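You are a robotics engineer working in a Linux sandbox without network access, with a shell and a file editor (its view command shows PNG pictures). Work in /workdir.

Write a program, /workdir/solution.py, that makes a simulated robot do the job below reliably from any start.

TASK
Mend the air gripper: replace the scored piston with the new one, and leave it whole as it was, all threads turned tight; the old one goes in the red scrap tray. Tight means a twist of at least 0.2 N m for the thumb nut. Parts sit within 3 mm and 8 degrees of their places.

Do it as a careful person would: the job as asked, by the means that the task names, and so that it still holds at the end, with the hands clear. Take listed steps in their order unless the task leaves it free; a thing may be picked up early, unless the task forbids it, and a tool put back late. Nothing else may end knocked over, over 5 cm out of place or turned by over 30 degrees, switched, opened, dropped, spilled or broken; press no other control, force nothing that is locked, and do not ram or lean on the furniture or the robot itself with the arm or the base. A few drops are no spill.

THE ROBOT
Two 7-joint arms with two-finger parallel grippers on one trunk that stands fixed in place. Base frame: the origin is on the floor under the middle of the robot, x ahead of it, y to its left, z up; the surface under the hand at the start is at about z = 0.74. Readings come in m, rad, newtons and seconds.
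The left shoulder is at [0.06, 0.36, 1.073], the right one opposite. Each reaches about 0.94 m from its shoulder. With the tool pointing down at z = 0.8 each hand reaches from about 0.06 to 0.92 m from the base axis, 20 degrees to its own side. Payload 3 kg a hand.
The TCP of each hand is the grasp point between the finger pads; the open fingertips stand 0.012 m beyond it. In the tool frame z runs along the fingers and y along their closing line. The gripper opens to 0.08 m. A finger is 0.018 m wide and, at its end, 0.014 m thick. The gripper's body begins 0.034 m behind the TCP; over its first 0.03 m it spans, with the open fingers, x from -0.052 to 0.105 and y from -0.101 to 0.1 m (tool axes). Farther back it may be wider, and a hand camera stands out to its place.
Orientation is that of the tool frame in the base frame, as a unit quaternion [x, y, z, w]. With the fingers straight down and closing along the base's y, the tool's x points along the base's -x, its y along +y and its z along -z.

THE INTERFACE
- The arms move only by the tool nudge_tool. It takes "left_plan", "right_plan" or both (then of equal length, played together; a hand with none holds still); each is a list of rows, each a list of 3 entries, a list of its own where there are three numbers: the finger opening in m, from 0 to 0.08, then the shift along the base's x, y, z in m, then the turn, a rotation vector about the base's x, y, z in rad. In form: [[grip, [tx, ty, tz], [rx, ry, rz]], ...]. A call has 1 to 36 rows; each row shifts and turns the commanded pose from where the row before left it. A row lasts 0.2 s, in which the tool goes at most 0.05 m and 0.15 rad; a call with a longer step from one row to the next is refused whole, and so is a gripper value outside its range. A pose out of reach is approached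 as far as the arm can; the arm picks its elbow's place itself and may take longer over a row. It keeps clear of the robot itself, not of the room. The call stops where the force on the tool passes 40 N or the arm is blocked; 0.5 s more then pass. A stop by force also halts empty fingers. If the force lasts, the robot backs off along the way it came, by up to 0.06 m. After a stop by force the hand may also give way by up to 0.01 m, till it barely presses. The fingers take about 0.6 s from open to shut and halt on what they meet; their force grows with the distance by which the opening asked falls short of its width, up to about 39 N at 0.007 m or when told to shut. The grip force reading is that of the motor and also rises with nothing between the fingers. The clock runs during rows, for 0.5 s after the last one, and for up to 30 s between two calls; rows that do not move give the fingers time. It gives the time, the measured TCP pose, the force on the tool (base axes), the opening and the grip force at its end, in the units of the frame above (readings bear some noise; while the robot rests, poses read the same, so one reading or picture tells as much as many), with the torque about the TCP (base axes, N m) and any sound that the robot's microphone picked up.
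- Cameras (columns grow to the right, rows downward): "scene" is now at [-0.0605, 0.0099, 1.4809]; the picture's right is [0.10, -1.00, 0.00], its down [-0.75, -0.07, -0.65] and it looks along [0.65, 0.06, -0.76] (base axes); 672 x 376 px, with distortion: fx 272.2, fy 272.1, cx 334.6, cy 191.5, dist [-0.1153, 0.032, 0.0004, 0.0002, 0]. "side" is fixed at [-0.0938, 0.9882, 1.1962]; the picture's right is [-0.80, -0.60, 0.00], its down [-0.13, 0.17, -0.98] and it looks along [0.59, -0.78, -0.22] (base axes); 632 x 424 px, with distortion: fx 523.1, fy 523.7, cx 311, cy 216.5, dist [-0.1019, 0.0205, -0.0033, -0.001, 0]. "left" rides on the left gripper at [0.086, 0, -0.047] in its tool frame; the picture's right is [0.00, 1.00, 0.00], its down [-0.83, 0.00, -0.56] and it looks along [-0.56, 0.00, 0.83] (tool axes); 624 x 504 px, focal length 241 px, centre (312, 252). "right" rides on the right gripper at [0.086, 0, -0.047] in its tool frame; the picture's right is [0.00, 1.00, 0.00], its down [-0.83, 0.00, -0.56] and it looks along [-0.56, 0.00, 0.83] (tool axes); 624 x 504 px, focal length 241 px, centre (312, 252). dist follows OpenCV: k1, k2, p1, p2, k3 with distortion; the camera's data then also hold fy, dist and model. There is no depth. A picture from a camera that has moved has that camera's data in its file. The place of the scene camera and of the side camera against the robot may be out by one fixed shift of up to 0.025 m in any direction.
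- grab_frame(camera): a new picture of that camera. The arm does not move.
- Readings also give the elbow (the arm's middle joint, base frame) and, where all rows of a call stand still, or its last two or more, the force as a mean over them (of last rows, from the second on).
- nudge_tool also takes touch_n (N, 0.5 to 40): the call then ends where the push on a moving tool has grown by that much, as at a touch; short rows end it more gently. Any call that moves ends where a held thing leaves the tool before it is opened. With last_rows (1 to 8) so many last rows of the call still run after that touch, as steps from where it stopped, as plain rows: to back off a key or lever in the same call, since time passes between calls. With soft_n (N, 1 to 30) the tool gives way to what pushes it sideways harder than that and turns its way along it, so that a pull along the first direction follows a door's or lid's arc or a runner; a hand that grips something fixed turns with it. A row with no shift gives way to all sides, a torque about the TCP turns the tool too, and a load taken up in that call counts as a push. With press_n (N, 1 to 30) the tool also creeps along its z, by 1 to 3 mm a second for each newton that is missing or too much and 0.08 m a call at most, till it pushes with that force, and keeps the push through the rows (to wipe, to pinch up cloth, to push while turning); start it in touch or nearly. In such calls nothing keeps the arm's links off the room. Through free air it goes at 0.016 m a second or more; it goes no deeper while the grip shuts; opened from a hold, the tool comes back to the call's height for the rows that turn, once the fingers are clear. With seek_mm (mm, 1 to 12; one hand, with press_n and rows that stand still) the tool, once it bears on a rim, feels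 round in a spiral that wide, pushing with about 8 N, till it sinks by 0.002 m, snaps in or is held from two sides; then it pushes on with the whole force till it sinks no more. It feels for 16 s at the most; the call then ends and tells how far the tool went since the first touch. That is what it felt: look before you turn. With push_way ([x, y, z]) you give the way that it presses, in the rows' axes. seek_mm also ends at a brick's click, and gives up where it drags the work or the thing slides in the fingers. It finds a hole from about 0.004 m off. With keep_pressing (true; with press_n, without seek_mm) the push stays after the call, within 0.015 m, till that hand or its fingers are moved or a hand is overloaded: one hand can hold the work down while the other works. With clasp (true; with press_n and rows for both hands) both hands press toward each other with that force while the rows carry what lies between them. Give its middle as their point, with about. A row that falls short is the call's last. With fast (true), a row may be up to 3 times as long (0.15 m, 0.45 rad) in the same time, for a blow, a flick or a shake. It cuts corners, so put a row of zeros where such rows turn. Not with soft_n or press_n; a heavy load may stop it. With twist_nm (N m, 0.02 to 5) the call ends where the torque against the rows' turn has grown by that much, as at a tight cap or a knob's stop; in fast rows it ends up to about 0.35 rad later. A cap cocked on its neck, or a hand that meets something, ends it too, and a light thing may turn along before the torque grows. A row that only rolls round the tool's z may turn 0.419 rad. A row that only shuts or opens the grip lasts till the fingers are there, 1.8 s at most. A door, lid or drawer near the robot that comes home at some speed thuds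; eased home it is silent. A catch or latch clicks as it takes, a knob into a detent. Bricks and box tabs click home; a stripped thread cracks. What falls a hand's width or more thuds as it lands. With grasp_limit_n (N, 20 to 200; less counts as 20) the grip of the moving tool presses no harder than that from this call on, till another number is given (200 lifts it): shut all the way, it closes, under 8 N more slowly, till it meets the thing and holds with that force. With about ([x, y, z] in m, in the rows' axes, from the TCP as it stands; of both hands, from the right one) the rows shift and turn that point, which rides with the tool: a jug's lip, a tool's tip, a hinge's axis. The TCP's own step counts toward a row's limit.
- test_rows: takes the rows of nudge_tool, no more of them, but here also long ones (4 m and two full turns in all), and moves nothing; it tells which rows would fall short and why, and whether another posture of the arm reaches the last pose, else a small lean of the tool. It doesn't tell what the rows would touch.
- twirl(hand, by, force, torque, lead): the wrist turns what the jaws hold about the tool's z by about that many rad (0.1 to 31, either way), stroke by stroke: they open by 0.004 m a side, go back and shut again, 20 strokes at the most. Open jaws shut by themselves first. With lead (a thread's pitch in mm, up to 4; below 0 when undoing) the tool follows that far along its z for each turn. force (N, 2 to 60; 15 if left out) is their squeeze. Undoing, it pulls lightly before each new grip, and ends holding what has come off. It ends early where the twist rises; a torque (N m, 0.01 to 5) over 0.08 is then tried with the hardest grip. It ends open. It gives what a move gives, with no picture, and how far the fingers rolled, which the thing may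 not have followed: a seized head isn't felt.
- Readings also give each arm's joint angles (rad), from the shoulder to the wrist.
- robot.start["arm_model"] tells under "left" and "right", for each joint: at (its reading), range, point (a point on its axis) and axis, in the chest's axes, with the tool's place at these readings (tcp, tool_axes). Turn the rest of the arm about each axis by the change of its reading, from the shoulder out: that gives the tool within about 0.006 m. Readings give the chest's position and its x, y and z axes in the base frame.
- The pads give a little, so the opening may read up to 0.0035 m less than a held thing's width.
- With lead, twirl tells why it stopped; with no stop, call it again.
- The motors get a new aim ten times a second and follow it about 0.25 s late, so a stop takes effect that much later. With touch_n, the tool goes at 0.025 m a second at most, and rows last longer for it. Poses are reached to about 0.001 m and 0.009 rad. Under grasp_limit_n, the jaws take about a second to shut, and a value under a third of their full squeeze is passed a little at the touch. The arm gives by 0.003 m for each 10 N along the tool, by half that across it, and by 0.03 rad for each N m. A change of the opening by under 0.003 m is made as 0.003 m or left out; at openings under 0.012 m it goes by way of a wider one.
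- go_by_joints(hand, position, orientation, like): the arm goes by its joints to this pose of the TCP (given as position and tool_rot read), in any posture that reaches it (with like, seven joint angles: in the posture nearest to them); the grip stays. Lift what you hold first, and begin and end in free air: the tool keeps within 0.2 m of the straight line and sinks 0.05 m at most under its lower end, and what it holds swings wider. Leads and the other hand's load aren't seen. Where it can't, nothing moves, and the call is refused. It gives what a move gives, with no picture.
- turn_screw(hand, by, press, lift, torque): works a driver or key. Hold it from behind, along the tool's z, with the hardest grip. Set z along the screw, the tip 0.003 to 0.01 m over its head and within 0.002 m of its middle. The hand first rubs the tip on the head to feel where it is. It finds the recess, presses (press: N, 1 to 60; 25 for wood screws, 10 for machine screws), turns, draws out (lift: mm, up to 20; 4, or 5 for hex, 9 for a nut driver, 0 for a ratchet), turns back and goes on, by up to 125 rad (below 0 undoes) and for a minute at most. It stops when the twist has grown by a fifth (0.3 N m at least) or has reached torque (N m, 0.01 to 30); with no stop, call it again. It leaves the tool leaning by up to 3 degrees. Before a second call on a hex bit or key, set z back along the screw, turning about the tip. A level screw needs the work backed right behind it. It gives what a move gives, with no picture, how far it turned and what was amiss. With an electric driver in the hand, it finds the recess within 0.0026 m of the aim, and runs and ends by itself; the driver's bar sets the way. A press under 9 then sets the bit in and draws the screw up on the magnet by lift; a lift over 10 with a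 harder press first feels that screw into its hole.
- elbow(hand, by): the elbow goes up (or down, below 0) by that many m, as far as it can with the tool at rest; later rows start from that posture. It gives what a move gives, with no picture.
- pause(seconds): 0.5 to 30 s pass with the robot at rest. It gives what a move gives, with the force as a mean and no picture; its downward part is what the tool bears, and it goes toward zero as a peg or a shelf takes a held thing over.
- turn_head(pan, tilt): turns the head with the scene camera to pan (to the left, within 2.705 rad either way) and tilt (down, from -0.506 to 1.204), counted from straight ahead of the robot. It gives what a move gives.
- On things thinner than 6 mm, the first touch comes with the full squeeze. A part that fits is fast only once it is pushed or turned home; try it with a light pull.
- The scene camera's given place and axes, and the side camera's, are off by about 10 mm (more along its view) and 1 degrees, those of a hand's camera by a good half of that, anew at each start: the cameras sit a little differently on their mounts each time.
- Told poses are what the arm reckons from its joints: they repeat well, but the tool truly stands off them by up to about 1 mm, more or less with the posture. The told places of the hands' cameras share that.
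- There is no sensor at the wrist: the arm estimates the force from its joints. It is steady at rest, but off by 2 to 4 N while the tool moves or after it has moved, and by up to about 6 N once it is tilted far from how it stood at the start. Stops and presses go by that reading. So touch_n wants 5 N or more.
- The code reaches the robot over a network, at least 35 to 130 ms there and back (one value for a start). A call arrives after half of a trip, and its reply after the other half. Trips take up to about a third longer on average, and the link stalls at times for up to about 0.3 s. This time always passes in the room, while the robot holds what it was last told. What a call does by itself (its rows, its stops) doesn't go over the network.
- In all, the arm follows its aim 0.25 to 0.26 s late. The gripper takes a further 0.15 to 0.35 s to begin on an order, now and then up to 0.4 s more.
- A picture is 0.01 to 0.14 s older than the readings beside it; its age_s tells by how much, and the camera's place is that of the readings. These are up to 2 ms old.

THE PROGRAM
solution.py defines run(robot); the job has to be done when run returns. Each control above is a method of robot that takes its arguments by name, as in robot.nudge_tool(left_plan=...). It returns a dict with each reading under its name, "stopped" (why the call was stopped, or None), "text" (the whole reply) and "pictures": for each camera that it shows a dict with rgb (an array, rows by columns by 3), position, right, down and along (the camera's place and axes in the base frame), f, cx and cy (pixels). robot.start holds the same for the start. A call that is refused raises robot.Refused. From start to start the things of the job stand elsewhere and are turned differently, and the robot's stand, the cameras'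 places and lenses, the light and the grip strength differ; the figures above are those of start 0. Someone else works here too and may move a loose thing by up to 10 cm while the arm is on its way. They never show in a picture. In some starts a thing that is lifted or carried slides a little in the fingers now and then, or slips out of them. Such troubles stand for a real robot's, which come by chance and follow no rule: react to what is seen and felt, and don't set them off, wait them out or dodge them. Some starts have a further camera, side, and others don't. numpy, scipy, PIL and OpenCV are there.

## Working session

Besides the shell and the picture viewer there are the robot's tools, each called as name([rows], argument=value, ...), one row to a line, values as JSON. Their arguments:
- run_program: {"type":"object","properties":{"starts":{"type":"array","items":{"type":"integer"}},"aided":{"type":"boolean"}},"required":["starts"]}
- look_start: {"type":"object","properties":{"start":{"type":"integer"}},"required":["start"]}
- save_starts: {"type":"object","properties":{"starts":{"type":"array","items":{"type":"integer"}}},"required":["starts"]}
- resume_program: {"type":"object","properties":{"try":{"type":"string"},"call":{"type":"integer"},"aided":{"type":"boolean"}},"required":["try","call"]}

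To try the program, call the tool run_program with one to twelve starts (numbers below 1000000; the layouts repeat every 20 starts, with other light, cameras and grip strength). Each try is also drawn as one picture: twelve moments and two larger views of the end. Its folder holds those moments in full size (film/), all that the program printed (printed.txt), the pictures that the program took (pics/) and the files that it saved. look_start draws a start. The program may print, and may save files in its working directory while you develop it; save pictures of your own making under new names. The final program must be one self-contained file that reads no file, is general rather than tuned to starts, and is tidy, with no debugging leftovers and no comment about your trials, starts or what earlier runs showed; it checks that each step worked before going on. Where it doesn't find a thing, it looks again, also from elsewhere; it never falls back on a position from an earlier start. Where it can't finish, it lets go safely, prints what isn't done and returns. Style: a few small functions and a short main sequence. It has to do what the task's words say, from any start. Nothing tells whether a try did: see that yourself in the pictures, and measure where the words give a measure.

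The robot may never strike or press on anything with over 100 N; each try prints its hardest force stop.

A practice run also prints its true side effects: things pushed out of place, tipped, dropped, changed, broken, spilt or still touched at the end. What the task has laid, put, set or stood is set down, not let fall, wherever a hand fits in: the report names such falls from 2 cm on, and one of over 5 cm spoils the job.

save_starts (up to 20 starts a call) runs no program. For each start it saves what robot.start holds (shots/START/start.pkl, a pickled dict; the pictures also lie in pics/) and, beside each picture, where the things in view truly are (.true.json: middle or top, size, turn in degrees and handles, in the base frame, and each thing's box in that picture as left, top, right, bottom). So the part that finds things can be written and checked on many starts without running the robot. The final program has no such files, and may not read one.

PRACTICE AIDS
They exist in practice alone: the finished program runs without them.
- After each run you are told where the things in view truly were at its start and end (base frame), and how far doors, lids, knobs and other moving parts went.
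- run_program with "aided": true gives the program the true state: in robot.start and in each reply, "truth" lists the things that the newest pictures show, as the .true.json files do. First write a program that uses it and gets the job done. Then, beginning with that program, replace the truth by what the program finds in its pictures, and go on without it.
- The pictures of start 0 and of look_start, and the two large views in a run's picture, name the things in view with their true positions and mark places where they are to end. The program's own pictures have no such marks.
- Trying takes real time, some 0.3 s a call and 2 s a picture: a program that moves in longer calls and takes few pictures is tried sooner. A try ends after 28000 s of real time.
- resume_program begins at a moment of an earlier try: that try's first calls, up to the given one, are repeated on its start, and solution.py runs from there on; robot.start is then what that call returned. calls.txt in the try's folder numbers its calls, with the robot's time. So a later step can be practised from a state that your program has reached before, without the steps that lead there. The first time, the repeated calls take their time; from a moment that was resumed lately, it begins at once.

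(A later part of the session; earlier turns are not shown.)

```bash
cd /workdir; cat src/d_see.py src/e_arm.py
```

```text
# ---------------------------------------------------------------- seeing

# The logarithms of red over green, of blue over green and of green, each less that of the table.
COLOURS = {"table": (0, 0, -0.1), "steel": (0.21, 0.11, 0.2), "black": (0.13, 0.03, -1), "brass": (0.33, -0.55, 0),
           "orange": (0.75, -0.45, 0), "red": (0.95, 0.1, -0.7), "tan": (0.42, -0.12, 0), "blue": (-0.5, 0.35, 0),
           "green": (-0.35, -0.22, -0.3)}
FINE = 3, 3, 1.5, 1.5, 0.7, 0.7, 0.7, 0.7


def smooth(image, blur):
    return cv2.GaussianBlur(image.astype(np.float32), (0, 0), blur)


def slopes(image, blur):
    image = smooth(image, blur) * (blur + 0.7)
    return cv2.Sobel(image, -1, 1, 0, scale=0.3), cv2.Sobel(image, -1, 0, 1, scale=0.3)


def sample(image, pixels):
    return cv2.remap(image, pixels.astype(np.float32), None, cv2.INTER_LINEAR)


class View:
    """A picture, the camera's pose, and the things that are known to stand in it, as (shape, pose)."""

    def __init__(self, picture, camera, things):
        self.rgb, self.camera, self.things = picture["rgb"], camera, things
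        self.focal, self.centre = picture["f"], np.array([picture["cx"], picture["cy"]])
        red, green, blue = np.log(smooth(self.rgb, 1) + 8).transpose(2, 0, 1)
        tones = np.dstack([red - green, blue - green, green])
        greenish = (red + blue - 2 * green < -0.17) & (red - green < -0.05)
        tones -= np.median(tones[greenish], axis=0) if greenish.any() else 0
        self.labels = np.argmin([(tones - np.float32(c)) ** 2 @ np.float32((1, 1, 0.06)) for c in COLOURS.values()], 0)
        self.cues = {}

    def mask(self, *colours):
        return np.isin(self.labels, [list(COLOURS).index(colour) for colour in colours]).astype(np.float32)

    def covered(self, things, colours=COLOURS):
        """Where in the picture the topmost of the things has one of the colours."""
        cover = np.zeros(self.labels.shape, np.uint8)
        for shape, place in sorted(things, key=lambda thing: apply(thing[1], thing[0].middle)[2]):
            for piece in shape.pieces:
                corners = cv2.convexHull(np.int32(self.project(apply(place, piece))))
                cv2.fillConvexPoly(cover, corners, int(any(colour in colours for colour in shape.colours)))
        return cv2.dilate(cover, np.ones((7, 7)))

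    def filled(self, shape, place):
        """How much of the shape's area in the picture has the shape's colours."""
        area = self.covered([(shape, place)]) > self.covered(self.things)
        return self.mask(*shape.colours)[area].sum() / (area.sum() + 1)

    def project(self, points):
        points = apply(inv(self.camera), points)
        return points[..., :2] / np.maximum(points[..., 2:], MM) * self.focal + self.centre

    def shows(self, points, things):
        pixels = self.project(points)
        seen = ((pixels > 3) & (pixels < np.subtract(self.labels.shape[::-1], 4))).all(1)
        for shape, place in things:
            seen[seen] = ~shape.hides(apply(inv(place), self.camera[:3, 3]), apply(inv(place), points[seen]))
        return seen

    def outline(self, shape, place, others):
        """A shape's visible edges: points, their outward normals, which lie on its silhouette, and their length."""
        at, along, one, other = shape.edges @ place[:3, :3].T
        at = at + place[:3, 3]
        fronts = [((at - self.camera[:3, 3]) * normal).sum(1) < 0 for normal in (one, other)]
        rim = fronts[0] != fronts[1]
        pixels = self.project(at)
        across = (self.project(at + along) - pixels)[:, ::-1] * (1, -1)
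        length = np.linalg.norm(across, axis=1) + 1e-9
        across *= (np.sign(((self.project(at + MM * (one + other)) - pixels) * across).sum(1)) / length)[:, None]
        keep = (rim | fronts[0] & ((one * other).sum(1) < 0.8)) & (RANDOM.random(len(at)) < length)
        keep[keep] = self.shows(at[keep], self.things + others)
        return at[keep], across[keep], rim[keep], length[keep].clip(1, 40).sum()

    def match(self, shape, points, across, rim, blur):
        """How well each edge point lies on an edge of the picture, with the shape's colour on its inner side."""
        if blur not in self.cues:
            u, v = slopes(np.sqrt(self.rgb + 4.0), blur)
            self.cues[blur] = np.dstack([(u * u).sum(2), 2 * (u * v).sum(2), (v * v).sum(2)])
        if (shape.colours, blur) not in self.cues:
            self.cues[shape.colours, blur] = np.dstack(slopes(self.mask(*shape.colours), blur))
        pixels, (u, v) = self.project(points), across.T
        edge = np.sqrt(np.abs((sample(self.cues[blur], pixels) * np.c_[u * u, u * v, v * v]).sum(2)))
        return edge / (edge + 2.5) - 0.4 * rim * (sample(self.cues[shape.colours, blur], pixels) * across).sum(2)


class Fit(NamedTuple):
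    """A model's place, how well it matches the pictures, from 0 to 1, and along how many pixels of outline."""
    place: np.ndarray
    match: float = 0
    length: float = 0


def best_first(fits, merit=lambda found: 0):
    """Rank the fits. One that shows much less outline than another counts for less."""
    fits = list(fits)
    ample = 0.7 * max(found.length for found in fits) + 1
    return sorted(fits, key=lambda found: -found.match * min(found.length / ample, 1) - merit(found))


def fit(views, items, others, frame, spread, blurs=FINE, count=300):
    """Shift and turn the items together, in the frame's axes, till they match the views; others may hide them.

    The spread, in mm and degrees, says how far they may be off. Gives the fit of the first item.
    """
    spread = np.repeat((MM, DEG), 3) * spread
    tries = RANDOM.normal(size=(3 * count, 6)) * spread
    tries[0], motion, last = 0, np.eye(4), None
    for blur in blurs:
        if blur != last:
            moved, last = [(shape, motion @ place) for shape, place in items], blur
            outlines = [(view, item[0], *view.outline(*item, moved + others)) for view in views for item in moved]
            outlines = [(view, shape, apply(inv(motion @ frame), at), *rest)
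                        for view, shape, at, *rest in outlines if len(at)]
            if sum(len(outline[2]) for outline in outlines) < 15:
                return Fit(moved[0][1])
        turns = frame[:3, :3] @ Rotation.from_rotvec(tries[:, 3:]).as_matrix()
        shifts = apply(frame, tries[:, None, :3])
        match = np.hstack([view.match(shape, at @ turns.transpose(0, 2, 1) + shifts, across, rim, blur)
                           for view, shape, at, across, rim, _ in outlines]).mean(1)
        order = np.argsort(0.004 * ((tries / (spread + 1e-12)) ** 2).sum(1) - match)
        best = tries[order[:count // 12]]
        motion = frame @ pose(best[0, :3], best[0, 3:]) @ inv(frame)
        a, b, c = best[RANDOM.integers(len(best), size=(3, count))]
        tries = np.vstack([best, a + 0.6 * (b - c) + RANDOM.normal(size=(count, 6)) * spread * 0.03 * blur])
    return Fit(motion @ items[0][1], match[order[0]], sum(outline[-1] for outline in outlines))


# ---------------------------------------------------------------- the arms

WORK_YAW = -90
PITCH, TIGHT = 1.25 * MM, 0.3  # the studs' thread, and the torque for their nuts in N m
SHOULDER, NEAR, FAR = (0.06, 0.36), 0.32, 0.79  # the wrist has to keep between these distances from the shoulder
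CAMERA = pose((0.086, 0, -0.047), (0, -34.2 * DEG, 0)) @ pose(turn=(0, 0, 90 * DEG))


class Hand(NamedTuple):
    """A pose of the TCP, with its yaw and its lean about the closing line in degrees, and the opening."""
    x: float
    y: float
    z: float
    yaw: float = WORK_YAW
    lean: float = 0
    grip: float = 0.08

    @classmethod
    def at(cls, place, grip):
        yaw, lean = np.arctan2(-place[0, 1], place[1, 1]) / DEG, np.arctan2(place[2, 0], -place[2, 2]) / DEG
        return cls(*place[:3, 3], wrapped(yaw), lean, grip)

    @property
    def pose(self):
        return pose(self[:3], (0, 0, self.yaw * DEG)) @ pose(turn=(0, (180 + self.lean) * DEG, 0))

    def but(self, up=0, **changes):
        return self._replace(**{"z": self.z + up, **changes})

    def steps_to(self, goal, step, turn=8):
        change = np.subtract(goal, self)[:5]
        count = int(0.9999 * max(np.linalg.norm(change[:3]) / step, np.hypot(*change[3:]) / turn)) + 1
        return [Hand(*(self[:5] + change * (k + 1) / count), goal.grip) for k in range(count)]


def wrapped(yaw):
    return (yaw + 225) % 360 - 225


def fingers(place, gap):
    sides = [place @ pose(turn=(0, 0, angle)) @ pose((0, gap / 2, 0)) for angle in (0, np.pi)]
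    return box((PAD, FINGER), sides)


class Arm:
    def __init__(self, robot, side):
        self.robot, self.side = robot, side
        self.sign = 1 if side == "left" else -1
        self.rest = Hand(0.42, 0.52 * self.sign, 1.1, yaw=0)
        self.read(robot.start)
        self.aim, self.hand = self.pose, Hand.at(self.pose, min(self.gap, 0.08))
        # The fingers in the picture show how the camera really sits on its mount.
        view, own = View(robot.start["pictures"][side], CAMERA, []), [(PALM, pose()), *fingers(pose(), self.gap)]
        self.mount = inv(fit([view], own, [], pose(), (5, 5, 5, 0.3, 0.3, 0.3), (8, 8, 5, 5) + FINE).place) @ CAMERA

    def read(self, reply):
        own = {key[len(self.side) + 1:]: value for key, value in reply.items() if key.startswith(self.side)}
        self.pose = pose(own["position"], Rotation.from_quat(own["tool_rot"]).as_rotvec())
        self.force = np.linalg.norm(own["contact_force"])
        self.gap, self.squeeze = own["finger_gap"], own["gripper_force"]

    def holds(self):
        return self.hand.grip == 0 and self.gap > 0.005 and self.squeeze > 15

    def plan(self, hands):
        poses = [self.aim] + [hand.pose for hand in hands]
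        return {self.side + "_plan": [[float(hand.grip), (b - a)[:3, 3].tolist(), turn_of(b @ inv(a)).tolist()]
                                      for hand, a, b in zip(hands, poses, poses[1:])]}

    def move(self, *hands, step=0.045, turn=8, **stops):
        """Go through the poses, and tell whether something stopped the arm."""
        path = [self.hand]
        for hand in hands:
            path += path[-1].steps_to(hand, step, turn)
        while len(path) > 1:
            rows, path = path[:36], path[35:]
            reply = self.robot.nudge_tool(**self.plan(rows), **stops)
            self.read(reply)
            self.hand, self.aim = rows[-1], rows[-1].pose
            shift, turn = (self.pose - self.aim)[:3, 3], turn_of(self.pose @ inv(self.aim))
            if reply["stopped"] or np.linalg.norm(shift) > 0.015 or np.linalg.norm(turn) > 0.1:
                self.hand, self.aim = Hand.at(self.pose, 0 if self.squeeze > 15 else rows[-1].grip), self.pose
                return True
            if self.force < 5:  # the robot's commanded pose drifts, so keep track of it while nothing pushes
                self.aim = pose(turn=turn - 0.7 * turn.clip(-0.01, 0.01)) @ self.aim
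                self.aim[:3, 3] = self.pose[:3, 3] - 0.7 * shift.clip(-MM, MM)
        return False

    def seek(self):
        """Feel round for the way down, pressing lightly."""
        still = {self.side + "_plan": [[0, [0, 0, 0], [0, 0, 0]]] * 2}
        self.read(self.robot.nudge_tool(**still, press_n=8, seek_mm=3, push_way=[0, 0, -1]))
        self.hand, self.aim = Hand.at(self.pose, 0), self.pose

    def twirl(self):
        """Do up what the fingers hold by a quarter turn, and tell whether it has stood up to the torque."""
        reply = self.robot.twirl(hand=self.side, by=1.6, force=60, torque=TIGHT, lead=PITCH / MM)
        self.read(reply)
        self.hand, self.aim = Hand.at(self.pose, self.gap), self.pose
        return "torque asked" in (reply["stopped"] or "")

    def spans(self, hand, spare=0):
        wrist = apply(hand.pose, (0, 0, -0.2))[:2] * (1, self.sign)
        return NEAR + spare < np.linalg.norm(wrist - SHOULDER) < FAR - spare and -200 < hand.yaw * self.sign < 95

    def reaches(self, hand):
        rows = [Hand(*np.add(self.hand, hand) / 2), hand]
        return "every row is in reach" in self.robot.test_rows(**self.plan(rows))["text"]

    def look(self):
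        self.read(self.robot.pause(seconds=0.5))
        picture = self.robot.grab_frame(camera=self.side)["pictures"][self.side]
        return View(picture, self.pose @ self.mount, [(PALM, self.pose), *fingers(self.pose, self.gap)])
```

```bash
cd /workdir; cat src/f_bench.py
```

```text
# ---------------------------------------------------------------- the bench and what stands on it

NOWHERE = pose((0, 0, -1))
CELL = 0.0025
GRID = np.dstack(np.meshgrid(np.arange(0.1, 1.1, CELL), np.arange(-0.7, 0.75, CELL)))
SURVEY = Hand(0.45, 0.15, 1.12, 0, 15), Hand(0.62, 0.22, 1.1, lean=20), Hand(0.5, -0.1, 1.1, lean=10)
FOUND, SURE = 0.42, 0.55  # how well a model has to match, as the best of many guesses and as the only one


def cells(points):
    return ((points[..., :2] - GRID[0, 0]) / CELL).round().clip(0, np.subtract(GRID.shape[1::-1], 1)).astype(np.int32)


def widened(plan, margin):
    return cv2.dilate(plan, cv2.getStructuringElement(cv2.MORPH_ELLIPSE, (2 * round(margin / CELL) + 1,) * 2))


def depth(region):
    return cv2.distanceTransform(np.uint8(region), cv2.DIST_L2, 5) * CELL


def rise(terrain, points):
    """How far the points have to go up to clear the terrain."""
    column, row = cells(points).T
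    return (terrain[row, column] - points[:, 2]).max()


def tilt(place):
    return np.arccos(place[2, 2].clip(-1, 1)) / DEG


class Part:
    """A thing whose pose is kept against its base, which is the room (None), another part or an arm.

    The seat is its place on the body, grip and width tell where the fingers take it (all in mm), turns is its
    symmetry about z, and falls are the turns in degrees by which it can come to lie.
    """

    def __init__(self, name, shape, seat=(0, 0, 0), grip=(0, 0, 0), width=0, turns=2, falls=(), heading=0):
        self.name, self.shape, self.turns, self.width = name, shape, turns, width * MM
        self.seat, self.grip = pose(np.multiply(seat, MM), (0, 0, heading * DEG)), np.multiply(grip, MM)
        self.rests = [pose(turn=np.multiply(fall, DEG)) for fall in ((0, 0, 0), *falls)]
        self.colours, self.height = shape.colours, shape.size.min() / 3  # what to search for, and how high up
        self.base, self.offset = None, NOWHERE

    @property
    def pose(self):
        return self.base.pose @ self.offset if self.base else self.offset

    def set(self, place, base=None):
        self.base, self.offset = base, inv(base.pose) @ place if base else place

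    def aligned(self, place, other):
        """The same place, turned as near to the other as the symmetry allows."""
        between, step = inv(place) @ other, 2 * np.pi / self.turns
        angle = np.arctan2(between[1, 0] - between[0, 1], between[0, 0] + between[1, 1])
        return place @ pose(turn=(0, 0, round(angle / step) * step))

    def apart(self, place, other):
        return np.linalg.norm(apply(self.aligned(place, other) - other, self.shape.bulk), axis=1).mean()

    def settled(self, place):
        """A nearly upright pose made upright, and stood on the table if it is that low."""
        if tilt(place) > 4:
            return place
        (x, y, z), heading = place[:3, 3], np.arctan2(place[1, 0], place[0, 0])
        return self.aligned(pose((x, y, z if z > TABLE + 0.002 else TABLE), (0, 0, heading)), pose())


class Bench:
    """Knows where the parts and the bare table are, moves the hands over them, and finds what is missing."""

    def __init__(self, robot, parts):
        self.arms, self.parts = [Arm(robot, "left"), Arm(robot, "right")], parts
        self.bare = np.zeros(GRID.shape[:2], bool)

    def carried_by(self, base):
        return [part for part in self.parts if part.base is base]

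    def things(self, *without):
        return [(part.shape, part.pose) for part in self.parts
                if part not in without and part.base not in without and part.pose[2, 3] > 0]

    def known(self, *without):
        """The height map of the parts at rest."""
        heights = np.full(self.bare.shape, TABLE, np.float32)
        held = [part for arm in self.arms for part in self.carried_by(arm)]
        pieces = [apply(place, piece) for shape, place in self.things(*held, *without) for piece in shape.pieces]
        for corners in sorted(pieces, key=lambda corners: corners[:, 2].max()):
            cv2.fillConvexPoly(heights, cv2.convexHull(cells(corners)), corners[:, 2].max())
        return heights

    def terrain(self, *without):
        """The same with a heap wherever the bare table was never seen, and a ramp for the leaflet behind the work."""
        known, (x, y) = self.known(*without), GRID.transpose(2, 0, 1)
        self.bare |= known > TABLE + MM
        unseen = depth(~self.bare)
        behind = (unseen > 0.07) & (x > 0.5) & (np.abs(y) < 0.35)
        front = (x[behind][::20] - 0.07 + 0.3 * np.abs(y[behind][::20] - y[:, :1])).min(1, keepdims=True, initial=1)
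        return np.maximum(known, TABLE + np.minimum(1.55 * np.maximum(unseen - 0.005, x - front), 0.3))

    def bulk(self, arm, *gaps):
        """Points throughout the hand and its load, in the tool's frame."""
        own = [apply(place, shape.bulk) for gap in gaps for shape, place in fingers(pose((0, 0, 0.003)), gap)]
        load = [apply(part.offset, part.shape.bulk) for part in self.carried_by(arm)]
        return np.vstack([HOUSING.bulk + (0, 0, 0.003), *own, *load])

    def reaches(self, arm, hand):
        """Tell whether the arm gets to the pose. The other arm goes out of its way first."""
        if not arm.spans(hand):
            return False
        for other in self.arms:
            if other is not arm and not np.allclose(other.hand[:2], other.rest[:2]):
                self.travel(other, other.rest)
        return arm.reaches(hand)

    def travel(self, arm, goal):
        """Go up, over everything and down to the goal, or as near as is clear. A load is carried low and slowly."""
        loaded = bool(self.carried_by(arm))
        margin, step = (0.01, 0.025) if loaded else (0.02, 0.04)
        terrain, bulk = widened(self.terrain(), 0.01) + margin, self.bulk(arm, arm.gap, goal.grip)
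        path = [arm.hand] + arm.hand.steps_to(goal, step)
        floor = np.array([hand.z + rise(terrain, apply(hand.pose, bulk)) for hand in path])
        lowest = [TABLE if loaded else max(hand.z, TABLE + 0.12) for hand in path]
        floor[1:-1] = np.max([floor[:-2], floor[1:-1], floor[2:], lowest[1:-1]], axis=0)
        floor[0], floor[-1] = max(floor[0], arm.hand.z), max(floor[-1], goal.z)
        heights = np.minimum(np.maximum.accumulate(floor), np.maximum.accumulate(floor[::-1])[::-1])
        path = [hand.but(z=z) for hand, z in zip(path, heights)]
        if arm.move(path[0], step=0.008, touch_n=20) or arm.move(*path[1:]) if loaded else arm.move(*path):
            raise Trouble(f"the {arm.side} hand was stopped on its way, or has lost its load")

    def look(self, arm):
        view = arm.look()
        table = cv2.morphologyEx(smooth(view.mask("table"), 2), cv2.MORPH_OPEN, np.ones((9, 9)))
        self.bare |= sample(table, view.project(np.insert(GRID, 2, TABLE, axis=2))) > 0.6
        return view

    def look_from(self, hand):
        for arm in self.arms:
            if self.reaches(arm, hand):
                self.travel(arm, hand)
                return [self.look(arm)]
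        return []

    def survey(self, shift=(0, 0)):
        return [view for hand in SURVEY for view in self.look_from(hand.but(x=hand.x + shift[0], y=hand.y + shift[1]))]

    def standing_out(self, part, views):
        """A plan of how much each place stands out in the part's colours, as a patch of about its size."""
        others, radius = self.things(part), part.shape.size.mean() / 3
        surface, hits, sights = np.dstack([GRID, self.known(part) + part.height]), 0, 0.2
        for view in views:
            pixels, alike = view.project(surface), view.covered(others + view.things, part.colours)
            hit = view.mask(*part.colours) * (1 - alike)
            strange = sample(np.maximum(view.mask("table"), view.covered(others)), pixels) < 0.5
            small = depth(depth(strange) < 3 * radius) > 4.5 * radius if radius < 0.03 else 1
            hits += small * sample(hit, pixels)
            sights += small * sample(np.maximum(hit, 1 - view.covered(others + view.things)), pixels)
        in_reach = (np.linalg.norm(np.abs(GRID) - SHOULDER, axis=2) < FAR) & (GRID[..., 0] > 0.2)
        return (smooth(hits / sights, radius / CELL) - smooth(hits / sights, 3 * radius / CELL)) * in_reach

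    def peak(self, part, plan):
        return np.dstack([GRID, self.known(part)]).reshape(-1, 3)[plan.argmax()]

    def fit_at_rest(self, views, part, guess, spread=(4, 4, 1, 0.3, 0.3, 5), blurs=FINE):
        items = [(part.shape, guess)] + [(rider.shape, guess @ rider.offset) for rider in self.carried_by(part)]
        return fit(views, items, self.things(part), pose(apply(guess, part.shape.middle)), spread, blurs)

    def weighed(self, part, found):
        """The fit, with less of a match where the part would float, or lie inside the table or another part."""
        points = apply(found.place, part.shape.bulk)
        inside = [shape.contains(apply(inv(place), points)) for shape, place in self.things(part)]
        sunk = np.any(inside + [points[:, 2] < TABLE - 0.002], axis=0).mean()
        afloat = np.clip(-rise(self.known(part), points) / 0.01 - 0.3, 0, 1)
        return found._replace(match=found.match - 0.5 * sunk - 0.2 * afloat)

    def fit_anyhow(self, views, part, spot, guesses):
        """Fit the part near the spot in each way that it can stand or lie, and failing that in any way at all."""
        x, y, z = self.peak(part, self.standing_out(part, views) - 3 * np.linalg.norm(GRID - spot[:2], axis=2))
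        usual = [pose(turn=(0, 0, heading * DEG)) @ rest for rest, heading in box(part.rests, range(0, 360, 30))
                 if heading * part.turns < 360 or 45 < tilt(rest) < 135]
        odd = [pose(turn=turn) for turn in Rotation.random(100, RANDOM).as_rotvec()]
        off, fits = max(12, part.shape.size.max() / MM / 7), []
        for turns, spread in ((usual, (off, off, 2, 4, 4, 10)), (odd, (off, off, 8, 15, 15, 15))):
            for turned in turns:
                middle, lowest = apply(turned, part.shape.middle), apply(turned, part.shape.bulk)[:, 2].min()
                guesses += (pose((x - middle[0], y - middle[1], z - lowest)) @ turned,)
            rough = best_first(self.fit_at_rest(views, part, guess, spread, (8, 5, 5, 3)) for guess in guesses)
            fits += [self.weighed(part, self.fit_at_rest(views, part, found.place, (4, 4, 2, 4, 4, 4), blurs))
                     for found in rough[:6] for blurs in (FINE, FINE[2:])]
            best, guesses = best_first(fits)[0], ()
            if best.match > SURE:
                break
        return best._replace(place=self.fit_at_rest(views, part, part.settled(best.place), blurs=FINE[2:]).place)

    def examine(self, part, spot, *expected):
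        """Look at a spot from two sides, and tell whether the part is there."""
        above = Hand(*spot).but(up=0.07 + part.shape.size.max() / 3)
        sides = (view for yaw in (0, WORK_YAW, -45, -135, 45) for view in self.look_from(above.but(yaw=yaw)))
        views = list(itertools.islice(sides, 2))
        found = self.fit_at_rest(views, part, *expected) if expected else Fit(NOWHERE)
        if views and (found.match < SURE or part.apart(found.place, *expected) > 0.004):
            found = self.fit_anyhow(views, part, spot, expected)
        if found.match > FOUND:
            part.set(part.settled(found.place))
        return found.match > FOUND

    def find(self, part, views=None):
        """Search the whole bench, from other places each time."""
        for shift in ((0, 0), (-0.08, 0.1), (0.05, -0.1)):
            plan, views = self.standing_out(part, views or self.survey(shift)), None
            for _ in range(3):
                spot = self.peak(part, plan) + (0, 0, part.height)
                if self.examine(part, spot):
                    return
                plan[np.linalg.norm(GRID - spot[:2], axis=2) < 0.05] = -1
        raise Trouble(f"the {part.name} cannot be found")

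    def locate(self, part):
        """See where the part is now: where it was left, or else anywhere. If it has moved far, look again there."""
        for _ in range(2):
            spot = apply(part.pose, part.shape.middle)
            if part.pose is NOWHERE or not self.examine(part, spot, part.pose):
                self.find(part)
            if np.linalg.norm((apply(part.pose, part.shape.middle) - spot)[:2]) < 0.03:
                return
```

```bash
cd /workdir; cat src/g_handle.py src/h_main.py
```

```text
# ---------------------------------------------------------------- handling

LEANS = 0, 12, -12, 25, -25, 38, 50
OPEN = 0.02                         # by how much the fingers open wider than a part
SWING, LEAD = 48, PITCH * 96 / 360  # a stroke on a nut runs from -SWING to SWING, and moves it by LEAD
LOOSE = pose((0, 0, 0.008))         # a nut on the tip of its stud, from its seat


class Fitter(Bench):
    """Takes parts and puts them where they belong."""

    def __init__(self, robot, kit):
        super().__init__(robot, kit.parts)
        self.body, self.nuts = kit.body, kit.nuts
        self.studs, self.tight = {nut: [] for nut in kit.nuts}, set()

    def hand_for(self, part, place, held):
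        """The pose of the hand that has the part at the place, given how it sits in the fingers."""
        usual = self.body.pose @ Hand(0, 0, 0).pose @ held
        hand = Hand.at(part.aligned(place, usual) @ inv(held), part.width + OPEN)
        return Hand(*(hand[:3] + (place - hand.pose @ held)[:3, 3]), *hand[3:])

    def grasps(self, part, place, terrain):
        """The poses in which the open hand has room to take the part at the place."""
        opening, lying, point = min(part.width + OPEN, 0.08), 25 < tilt(place) < 155, apply(place, part.grip)
        first, bulk = np.arctan2(*place[1::-1, 2 if lying else 1]) / DEG, self.bulk(self.arms[0], opening)
        for turn, lean in box(range(0, 360, 180 if lying or part.turns < 3 else 15), LEANS):
            hand = Hand(*point, wrapped(first + turn), lean, opening)
            hand = hand.but(up=max(0, rise(terrain, apply(hand.pose, bulk))))
            if hand.z < max(point[2], apply(place, part.shape.middle)[2]) + 0.008:
                yield hand

    def close_on(self, arm, part):
        hand = arm.hand
        x, y, z = apply(inv(hand.pose) @ part.pose, part.shape.bulk).T
        between = y[(np.abs(x) < 0.009) & (z < 0.01)]
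        arm.move(hand.but(grip=0))
        if not arm.holds() or abs(between.max(initial=0) - between.min(initial=0) - arm.gap) > 0.01:
            raise Trouble(f"the fingers have not closed on the {part.name}")
        # The fingers centre the part between them, but along them it stays where it was.
        missed = (inv(arm.pose) @ hand.pose)[:3, 3] * (1, 0, 1)
        part.base, part.offset = arm, pose(missed) @ inv(hand.pose) @ part.pose

    def pushes(self, part):
        """The pushes with shut fingers that have room: how many grasps each makes possible, its start and its end."""
        terrain, beside, bulk = widened(self.terrain(), CELL), self.terrain(part), self.bulk(self.arms[0], 0)
        points, middle = apply(part.pose, part.shape.bulk), apply(part.pose, part.shape.middle)
        points[:, 2] += max(rise(beside, points), 0) + 0.003
        for angle, length in box(np.radians(range(0, 360, 30)), (0.04, 0.08, 0.12)):
            way = np.array([np.cos(angle), np.sin(angle), 0])
            gain = len(list(self.grasps(part, pose(way * length) @ part.pose, beside))) + length
            for yaw, lean in box((0, -90, -180), LEANS):
                own = apply(Hand(0, 0, 0, yaw, lean).pose, bulk)
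                starts = middle - np.outer(np.arange(0, 0.08, 0.005), way) - (0, 0, own[:, 2].min() + 0.002)
                start = next((start for start in starts if rise(terrain, own + start) < MM), middle)
                moving = np.vstack([own + start, points])
                if start is not middle and all(rise(beside, moving + way * s) < MM for s in np.linspace(0, length, 15)):
                    yield gain - abs(lean) / 50, *(Hand(*start + way * s, yaw, lean, 0.002) for s in (0, length))

    def approach(self, arm, hand):
        self.travel(arm, hand)
        arm.move(hand, step=0.01, touch_n=10)
        if arm.pose[2, 3] > hand.z + 0.003:
            raise Trouble(f"the {arm.side} hand has met something on its way down")

    def push_clear(self, part):
        for (_, start, end), arm in box(sorted(self.pushes(part), reverse=True), self.arms):
            if arm.spans(end) and self.reaches(arm, start):
                self.approach(arm, start)
                arm.move(end, step=0.005, touch_n=15)
                part.set(pose(arm.pose[:3, 3] - start[:3]) @ part.pose)
                arm.move(arm.hand.steps_to(start, 0.01)[0])
                return

    def pick(self, part, goal):
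        """Take the part, if possible so that it can go straight to its goal. Gives the arm."""
        def cost(hand):
            end = self.hand_for(part, goal, inv(hand.pose) @ part.pose)
            return abs(end.lean) + abs(end.yaw - WORK_YAW) / 10 + abs(hand.yaw - WORK_YAW) / 20 + hand.z / MM

        arms = sorted(self.arms, key=lambda arm: not arm.spans(Hand(*goal[:3, 3])))
        choices = box(sorted(self.grasps(part, part.pose, self.terrain()), key=cost), arms)
        hand, arm = next(((hand, arm) for hand, arm in choices if self.reaches(arm, hand)), (None, None))
        if not arm:
            self.push_clear(part)
            raise Trouble(f"there was no room to grasp the {part.name}")
        self.approach(arm, hand)
        if part in self.nuts and self.on_stud(part):
            self.unscrew(arm, part)
        else:
            self.close_on(arm, part)
        return arm

    def has_slid(self, arm, part):
        """Look at the part in the fingers. If it has slid or swung there, allow for that."""
        def tried(swing, spread):
            guess = arm.pose @ pose(turn=(0, swing * DEG, 0)) @ part.offset
            return fit([view], [(part.shape, guess)], self.things(part), arm.pose, spread)

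        view = self.look(arm)
        if not arm.holds():
            raise Trouble(f"the {part.name} has slipped out")
        still = tried(0, (0.4, 0.3, 0.4, 0, 0.5, 0))
        best = best_first([still] + [tried(swing, (3, 0.3, 4, 0, 5, 0)) for swing in range(-40, 41, 10)],
                          lambda found: 0.6 * view.filled(part.shape, found.place) + 0.07 * (found is still))[0]
        slid = part.apart(best.place, part.pose) > 0.002 and best is not still
        if slid:
            part.set(best.place, arm)
        return slid

    def carry(self, arm, part, aim):
        """Carry the part to over the hand's pose that aim() gives, aiming anew after a slide. Gives that pose."""
        for _ in range(3):
            hand = aim()
            if not hand:
                break
            self.travel(arm, hand.but(grip=0))
            if not self.has_slid(arm, part):
                return hand
        return None

    def lower(self, arm, part, hand, within):
        """Go down gently till it touches, and tell whether that was within so much of the hand's height."""
        arm.move(hand.but(up=-within, grip=0), step=0.0016, touch_n=6)
        if not arm.holds():
            raise Trouble(f"the {part.name} has slipped out")
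        return arm.pose[2, 3] < hand.z + within

    def insert(self, arm, part, hand):
        """Lower the part into its seat, feeling for the way where it catches. Tell whether it is down."""
        for _ in range(2):
            if self.lower(arm, part, hand, 0.003):
                return True
            arm.seek()
            hand = hand.but(x=arm.hand.x, y=arm.hand.y)
        return self.lower(arm, part, hand, 0.006)

    def release(self, arm, part):
        part.set(part.settled(part.pose))
        arm.move(arm.hand.but(grip=min(arm.gap + OPEN, 0.08)))

    def put(self, arm, part, base, goal):
        """Put the part in its place, if it sits in the fingers so that it can. Tell whether it is in."""
        def aim():
            hand = self.hand_for(part, goal @ LOOSE if part in self.nuts else goal, part.offset)
            return abs(hand.lean) < (9 if base is self.body else 20) and self.reaches(arm, hand) and hand

        hand = (base is not self.body or arm is self.arms[0]) and self.carry(arm, part, aim)
        if hand and base is not self.body:
            return self.lower(arm, part, hand, 0.01)
        return hand and self.insert(arm, part, hand) and (part not in self.nuts or self.screw_on(arm, part))

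    def free_spot(self, arm, part, goal):
        """The pose of the hand that stands the part on the open table, a span from its goal, as upright as it can."""
        upright, bulk = self.hand_for(part, goal, part.offset), self.bulk(arm, min(arm.gap + OPEN, 0.08))
        for lean in np.linspace(np.clip(upright.lean, -40, 50), 0, 20):
            hand = Hand(0, 0, 0, np.clip(upright.yaw, -135 if arm.sign > 0 else -90, 0), lean, 0)
            points = apply(hand.pose, bulk)
            if points[:, 2].argmin() >= len(bulk) - len(part.shape.bulk):
                break
        height, terrain = TABLE - points[:, 2].min(), widened(self.terrain(), 0.05)
        spots = GRID[::4, ::4][GRID[::4, ::4, 0] < self.body.pose[0, 3]]
        distances = np.linalg.norm(spots + (hand.pose @ part.offset - goal)[:2, 3], axis=1)
        for x, y in spots[np.argsort(distances + (distances < 0.2))]:
            hand = hand.but(x=x, y=y, z=height)
            if rise(terrain, points + hand[:3]) < MM and self.arms[0].spans(hand, 0.06) and self.reaches(arm, hand):
                return hand
        raise Trouble(f"there is no room to put the {part.name} down")

    def set_down(self, arm, part, goal):
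        hand = self.carry(arm, part, lambda: self.free_spot(arm, part, goal))
        if not hand or not self.lower(arm, part, hand, 0.01):
            raise Trouble(f"the {part.name} could not be set down as planned")

    def let_go(self):
        """Set down whatever is still held, and take the open hands up."""
        for arm in self.arms:
            for part in self.carried_by(arm):
                if arm.holds():
                    arm.move(arm.hand.but(up=-0.15), step=0.002, touch_n=6)
                self.release(arm, part)
            if arm.hand.grip == 0:
                arm.move(arm.hand.but(grip=0.04))

    def arrived(self, part, base):
        if base is None:
            return tilt(part.pose) < 8 and part.pose[2, 3] < TABLE + 0.005
        if base is self.body:
            loose = part in self.nuts and part not in self.tight
            return part.apart(part.pose, base.pose @ part.seat) < 0.0025 and not loose
        return (np.abs(apply(inv(base.pose) @ part.pose, part.shape.middle)) < base.shape.size / (2, 2, 0.9)).all()

    def bring(self, part, base=None):
        """Get a part into its seat on the body, into the tray or, with no base, onto the table."""
        for _ in range(12):
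            try:
                goal = self.body.pose @ part.seat
                if base not in (None, self.body):
                    self.locate(base)
                    goal = base.pose @ pose((0, 0, 0.004))
                self.locate(part)
                if self.arrived(part, base):
                    return
                arm = self.pick(part, goal)
                if not (base and self.put(arm, part, base, goal)):
                    self.set_down(arm, part, goal)
                self.release(arm, part)
            except Trouble as trouble:
                print(f"Trying again: {trouble}.")
                self.let_go()
        raise Trouble(f"the {part.name} is not in its place")

    # ------------------------------------------------------------ the thumb nuts

    def on_stud(self, nut):
        x, y, z = (inv(self.body.pose @ nut.seat) @ nut.pose)[:3, 3]
        return np.hypot(x, y) < 0.005 and z > -0.005

    def regrip(self, arm, nut, way):
        """Take the nut at the start of a stroke. The way is 1 to undo it and -1 to do it up."""
        yaw = Hand.at(self.body.pose @ Hand(0, 0, 0).pose, 0).yaw - way * SWING
        start = Hand(*apply(nut.pose, nut.grip), yaw, grip=nut.width + 0.01)
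        nut.set(nut.pose)
        opened = arm.hand.but(grip=start.grip)
        arm.move(opened, start.but(yaw=opened.yaw), start, start.but(grip=0), turn=24)
        if not arm.holds():
            raise Trouble(f"the fingers closed without the {nut.name}")
        nut.set(pose((*arm.pose[:2, 3], nut.pose[2, 3])), arm)

    def comes_off(self, arm):
        height = arm.hand.z
        arm.move(arm.hand.but(up=0.005))
        return arm.pose[2, 3] > height + 0.0033

    def unscrew(self, arm, nut):
        """Turn the nut till a light pull takes it off. The fingers centre on it, which shows where its stud is."""
        self.tight.discard(nut)
        loose = (self.body.pose @ nut.seat @ LOOSE)[2, 3]
        for _ in range(45):
            self.regrip(arm, nut, 1)
            height, gripped = nut.pose[2, 3], arm.pose[:2, 3]
            arm.move(arm.hand.but(yaw=arm.hand.yaw + 2 * SWING), turn=24)
            self.studs[nut] += [gripped, arm.pose[:2, 3]]
            if self.comes_off(arm):
                return
            nut.set(pose((*np.mean(self.studs[nut][-8:], axis=0), min(height + LEAD, loose))))
        raise Trouble(f"the {nut.name} does not come off")

    def screw_on(self, arm, nut):
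        """Start the nut on its thread and turn it tight. Tell whether the thread has caught."""
        pressed, seat = arm.hand.but(up=-MM, lean=0), self.body.pose @ nut.seat
        arm.move(pressed)
        arm.move(pressed.but(yaw=pressed.yaw + SWING), pressed.but(yaw=pressed.yaw - SWING), turn=24)
        if self.comes_off(arm):
            return False
        stops = 0
        for count in range(1, 45):
            height = max(LOOSE[2, 3] - LEAD * count, 0)
            nut.set(seat @ pose((0, 0, height)))
            self.regrip(arm, nut, -1)
            if height > 5 * LEAD:
                arm.move(arm.hand.but(yaw=arm.hand.yaw - 2 * SWING, up=-LEAD), turn=24, twist_nm=0.4)
                continue
            stops = stops + 1 if arm.twirl() else 0
            if stops == 2:
                self.tight.add(nut)
                nut.set(seat)
                return True
        raise Trouble(f"the {nut.name} does not get tight")

    def true_up(self):
        """Correct the body's pose by where the fingers have felt its studs."""
        felt = [np.median(self.studs[nut], axis=0) for nut in self.nuts]
        x, y = felt[0] - felt[1]
        self.body.set(pose((*np.mean(felt, axis=0), TABLE), (0, 0, np.arctan2(-x, y))))


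# ---------------------------------------------------------------- the job

RIDING = pose((0, 0, 0.0125))  # the wedge in the guide plate, which lifts it off the rod and lays it back on


class Kit:
    """The parts of the job, as they stand at first."""

    def __init__(self):
        self.body, self.tray = Part("air gripper", BODY), Part("scrap tray", TRAY)
        self.body.colours, self.body.height = GUIDE.colours, 0.07
        self.old, self.new = (Part(name, Shape(colours, *PISTON), (0, 0, 24), (0, 0, 45), 13.2, 360,
                                   [(107, 0, 0), (85, 0, 0), (65, 0, 0)])
                              for name, colours in (("scored piston", "tan black"), ("new piston", "steel green")))
        self.guide = Part("guide plate", GUIDE, (0, 0, 56), (0, 0, 15.5), 54)
        self.wedge = Part("wedge", WEDGE, (0, 0, 71.2), (0, 0, 18.3), 24, 2, [(0, 90, 0), (119, 0, 0), (180, 0, 0)])
        self.jaws = [Part("jaw", Shape("black tan", *JAW), (0, y, 68), (0, -6, 52), 23.8, 1,
                          [(0, 90, 0), (0, -90, 0), (92, 0, 0), (-113, 0, 0)], heading)
                     for y, heading in ((30.5, 0), (-30.5, 180))]
        self.cover = Part("cover plate", COVER, (0, 0, 90), (0, 66, 13.3), 53.6)
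        self.nuts = [Part("thumb nut", NUT, (0, y, 98), (0, 0, 19.5), 24.5, 360, [(90, 0, 0), (180, 0, 0)])
                     for y in (70, -70)]
        self.parts = [self.body, self.tray, self.new, self.old, self.guide, self.wedge, *self.jaws, self.cover,
                      *self.nuts]
        for part in self.parts[3:]:
            part.base, part.offset = self.body, part.seat


def take_apart(fitter, kit):
    for nut in kit.nuts:
        fitter.bring(nut)
    fitter.true_up()
    for part in (kit.cover, *kit.jaws):
        fitter.bring(part)
    kit.wedge.set(kit.guide.pose @ RIDING, kit.guide)
    fitter.bring(kit.guide)
    fitter.locate(kit.wedge)
    if kit.wedge.apart(kit.wedge.pose, kit.guide.pose @ RIDING) < 0.005:
        kit.wedge.set(kit.guide.pose @ RIDING, kit.guide)
    else:
        fitter.bring(kit.wedge)


def build_up(fitter, kit):
    for part in (kit.new, kit.guide):
        fitter.bring(part, kit.body)
    kit.wedge.base, kit.wedge.offset = kit.body, kit.wedge.seat
    for part in (kit.wedge, *kit.jaws[::-1], kit.cover, *kit.nuts[::-1]):
        fitter.bring(part, kit.body)


def run(robot):
    kit = Kit()
    fitter = Fitter(robot, kit)
    try:
        views = fitter.survey()
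        for part in (kit.body, kit.tray, kit.new):
            fitter.find(part, views)
        take_apart(fitter, kit)
        fitter.bring(kit.old, kit.tray)
        build_up(fitter, kit)
    except (Trouble, robot.Refused) as trouble:
        print(f"The air gripper is not mended: {trouble}.")
        fitter.let_go()
    for arm in fitter.arms:
        with contextlib.suppress(Trouble):
            fitter.travel(arm, arm.rest)
```

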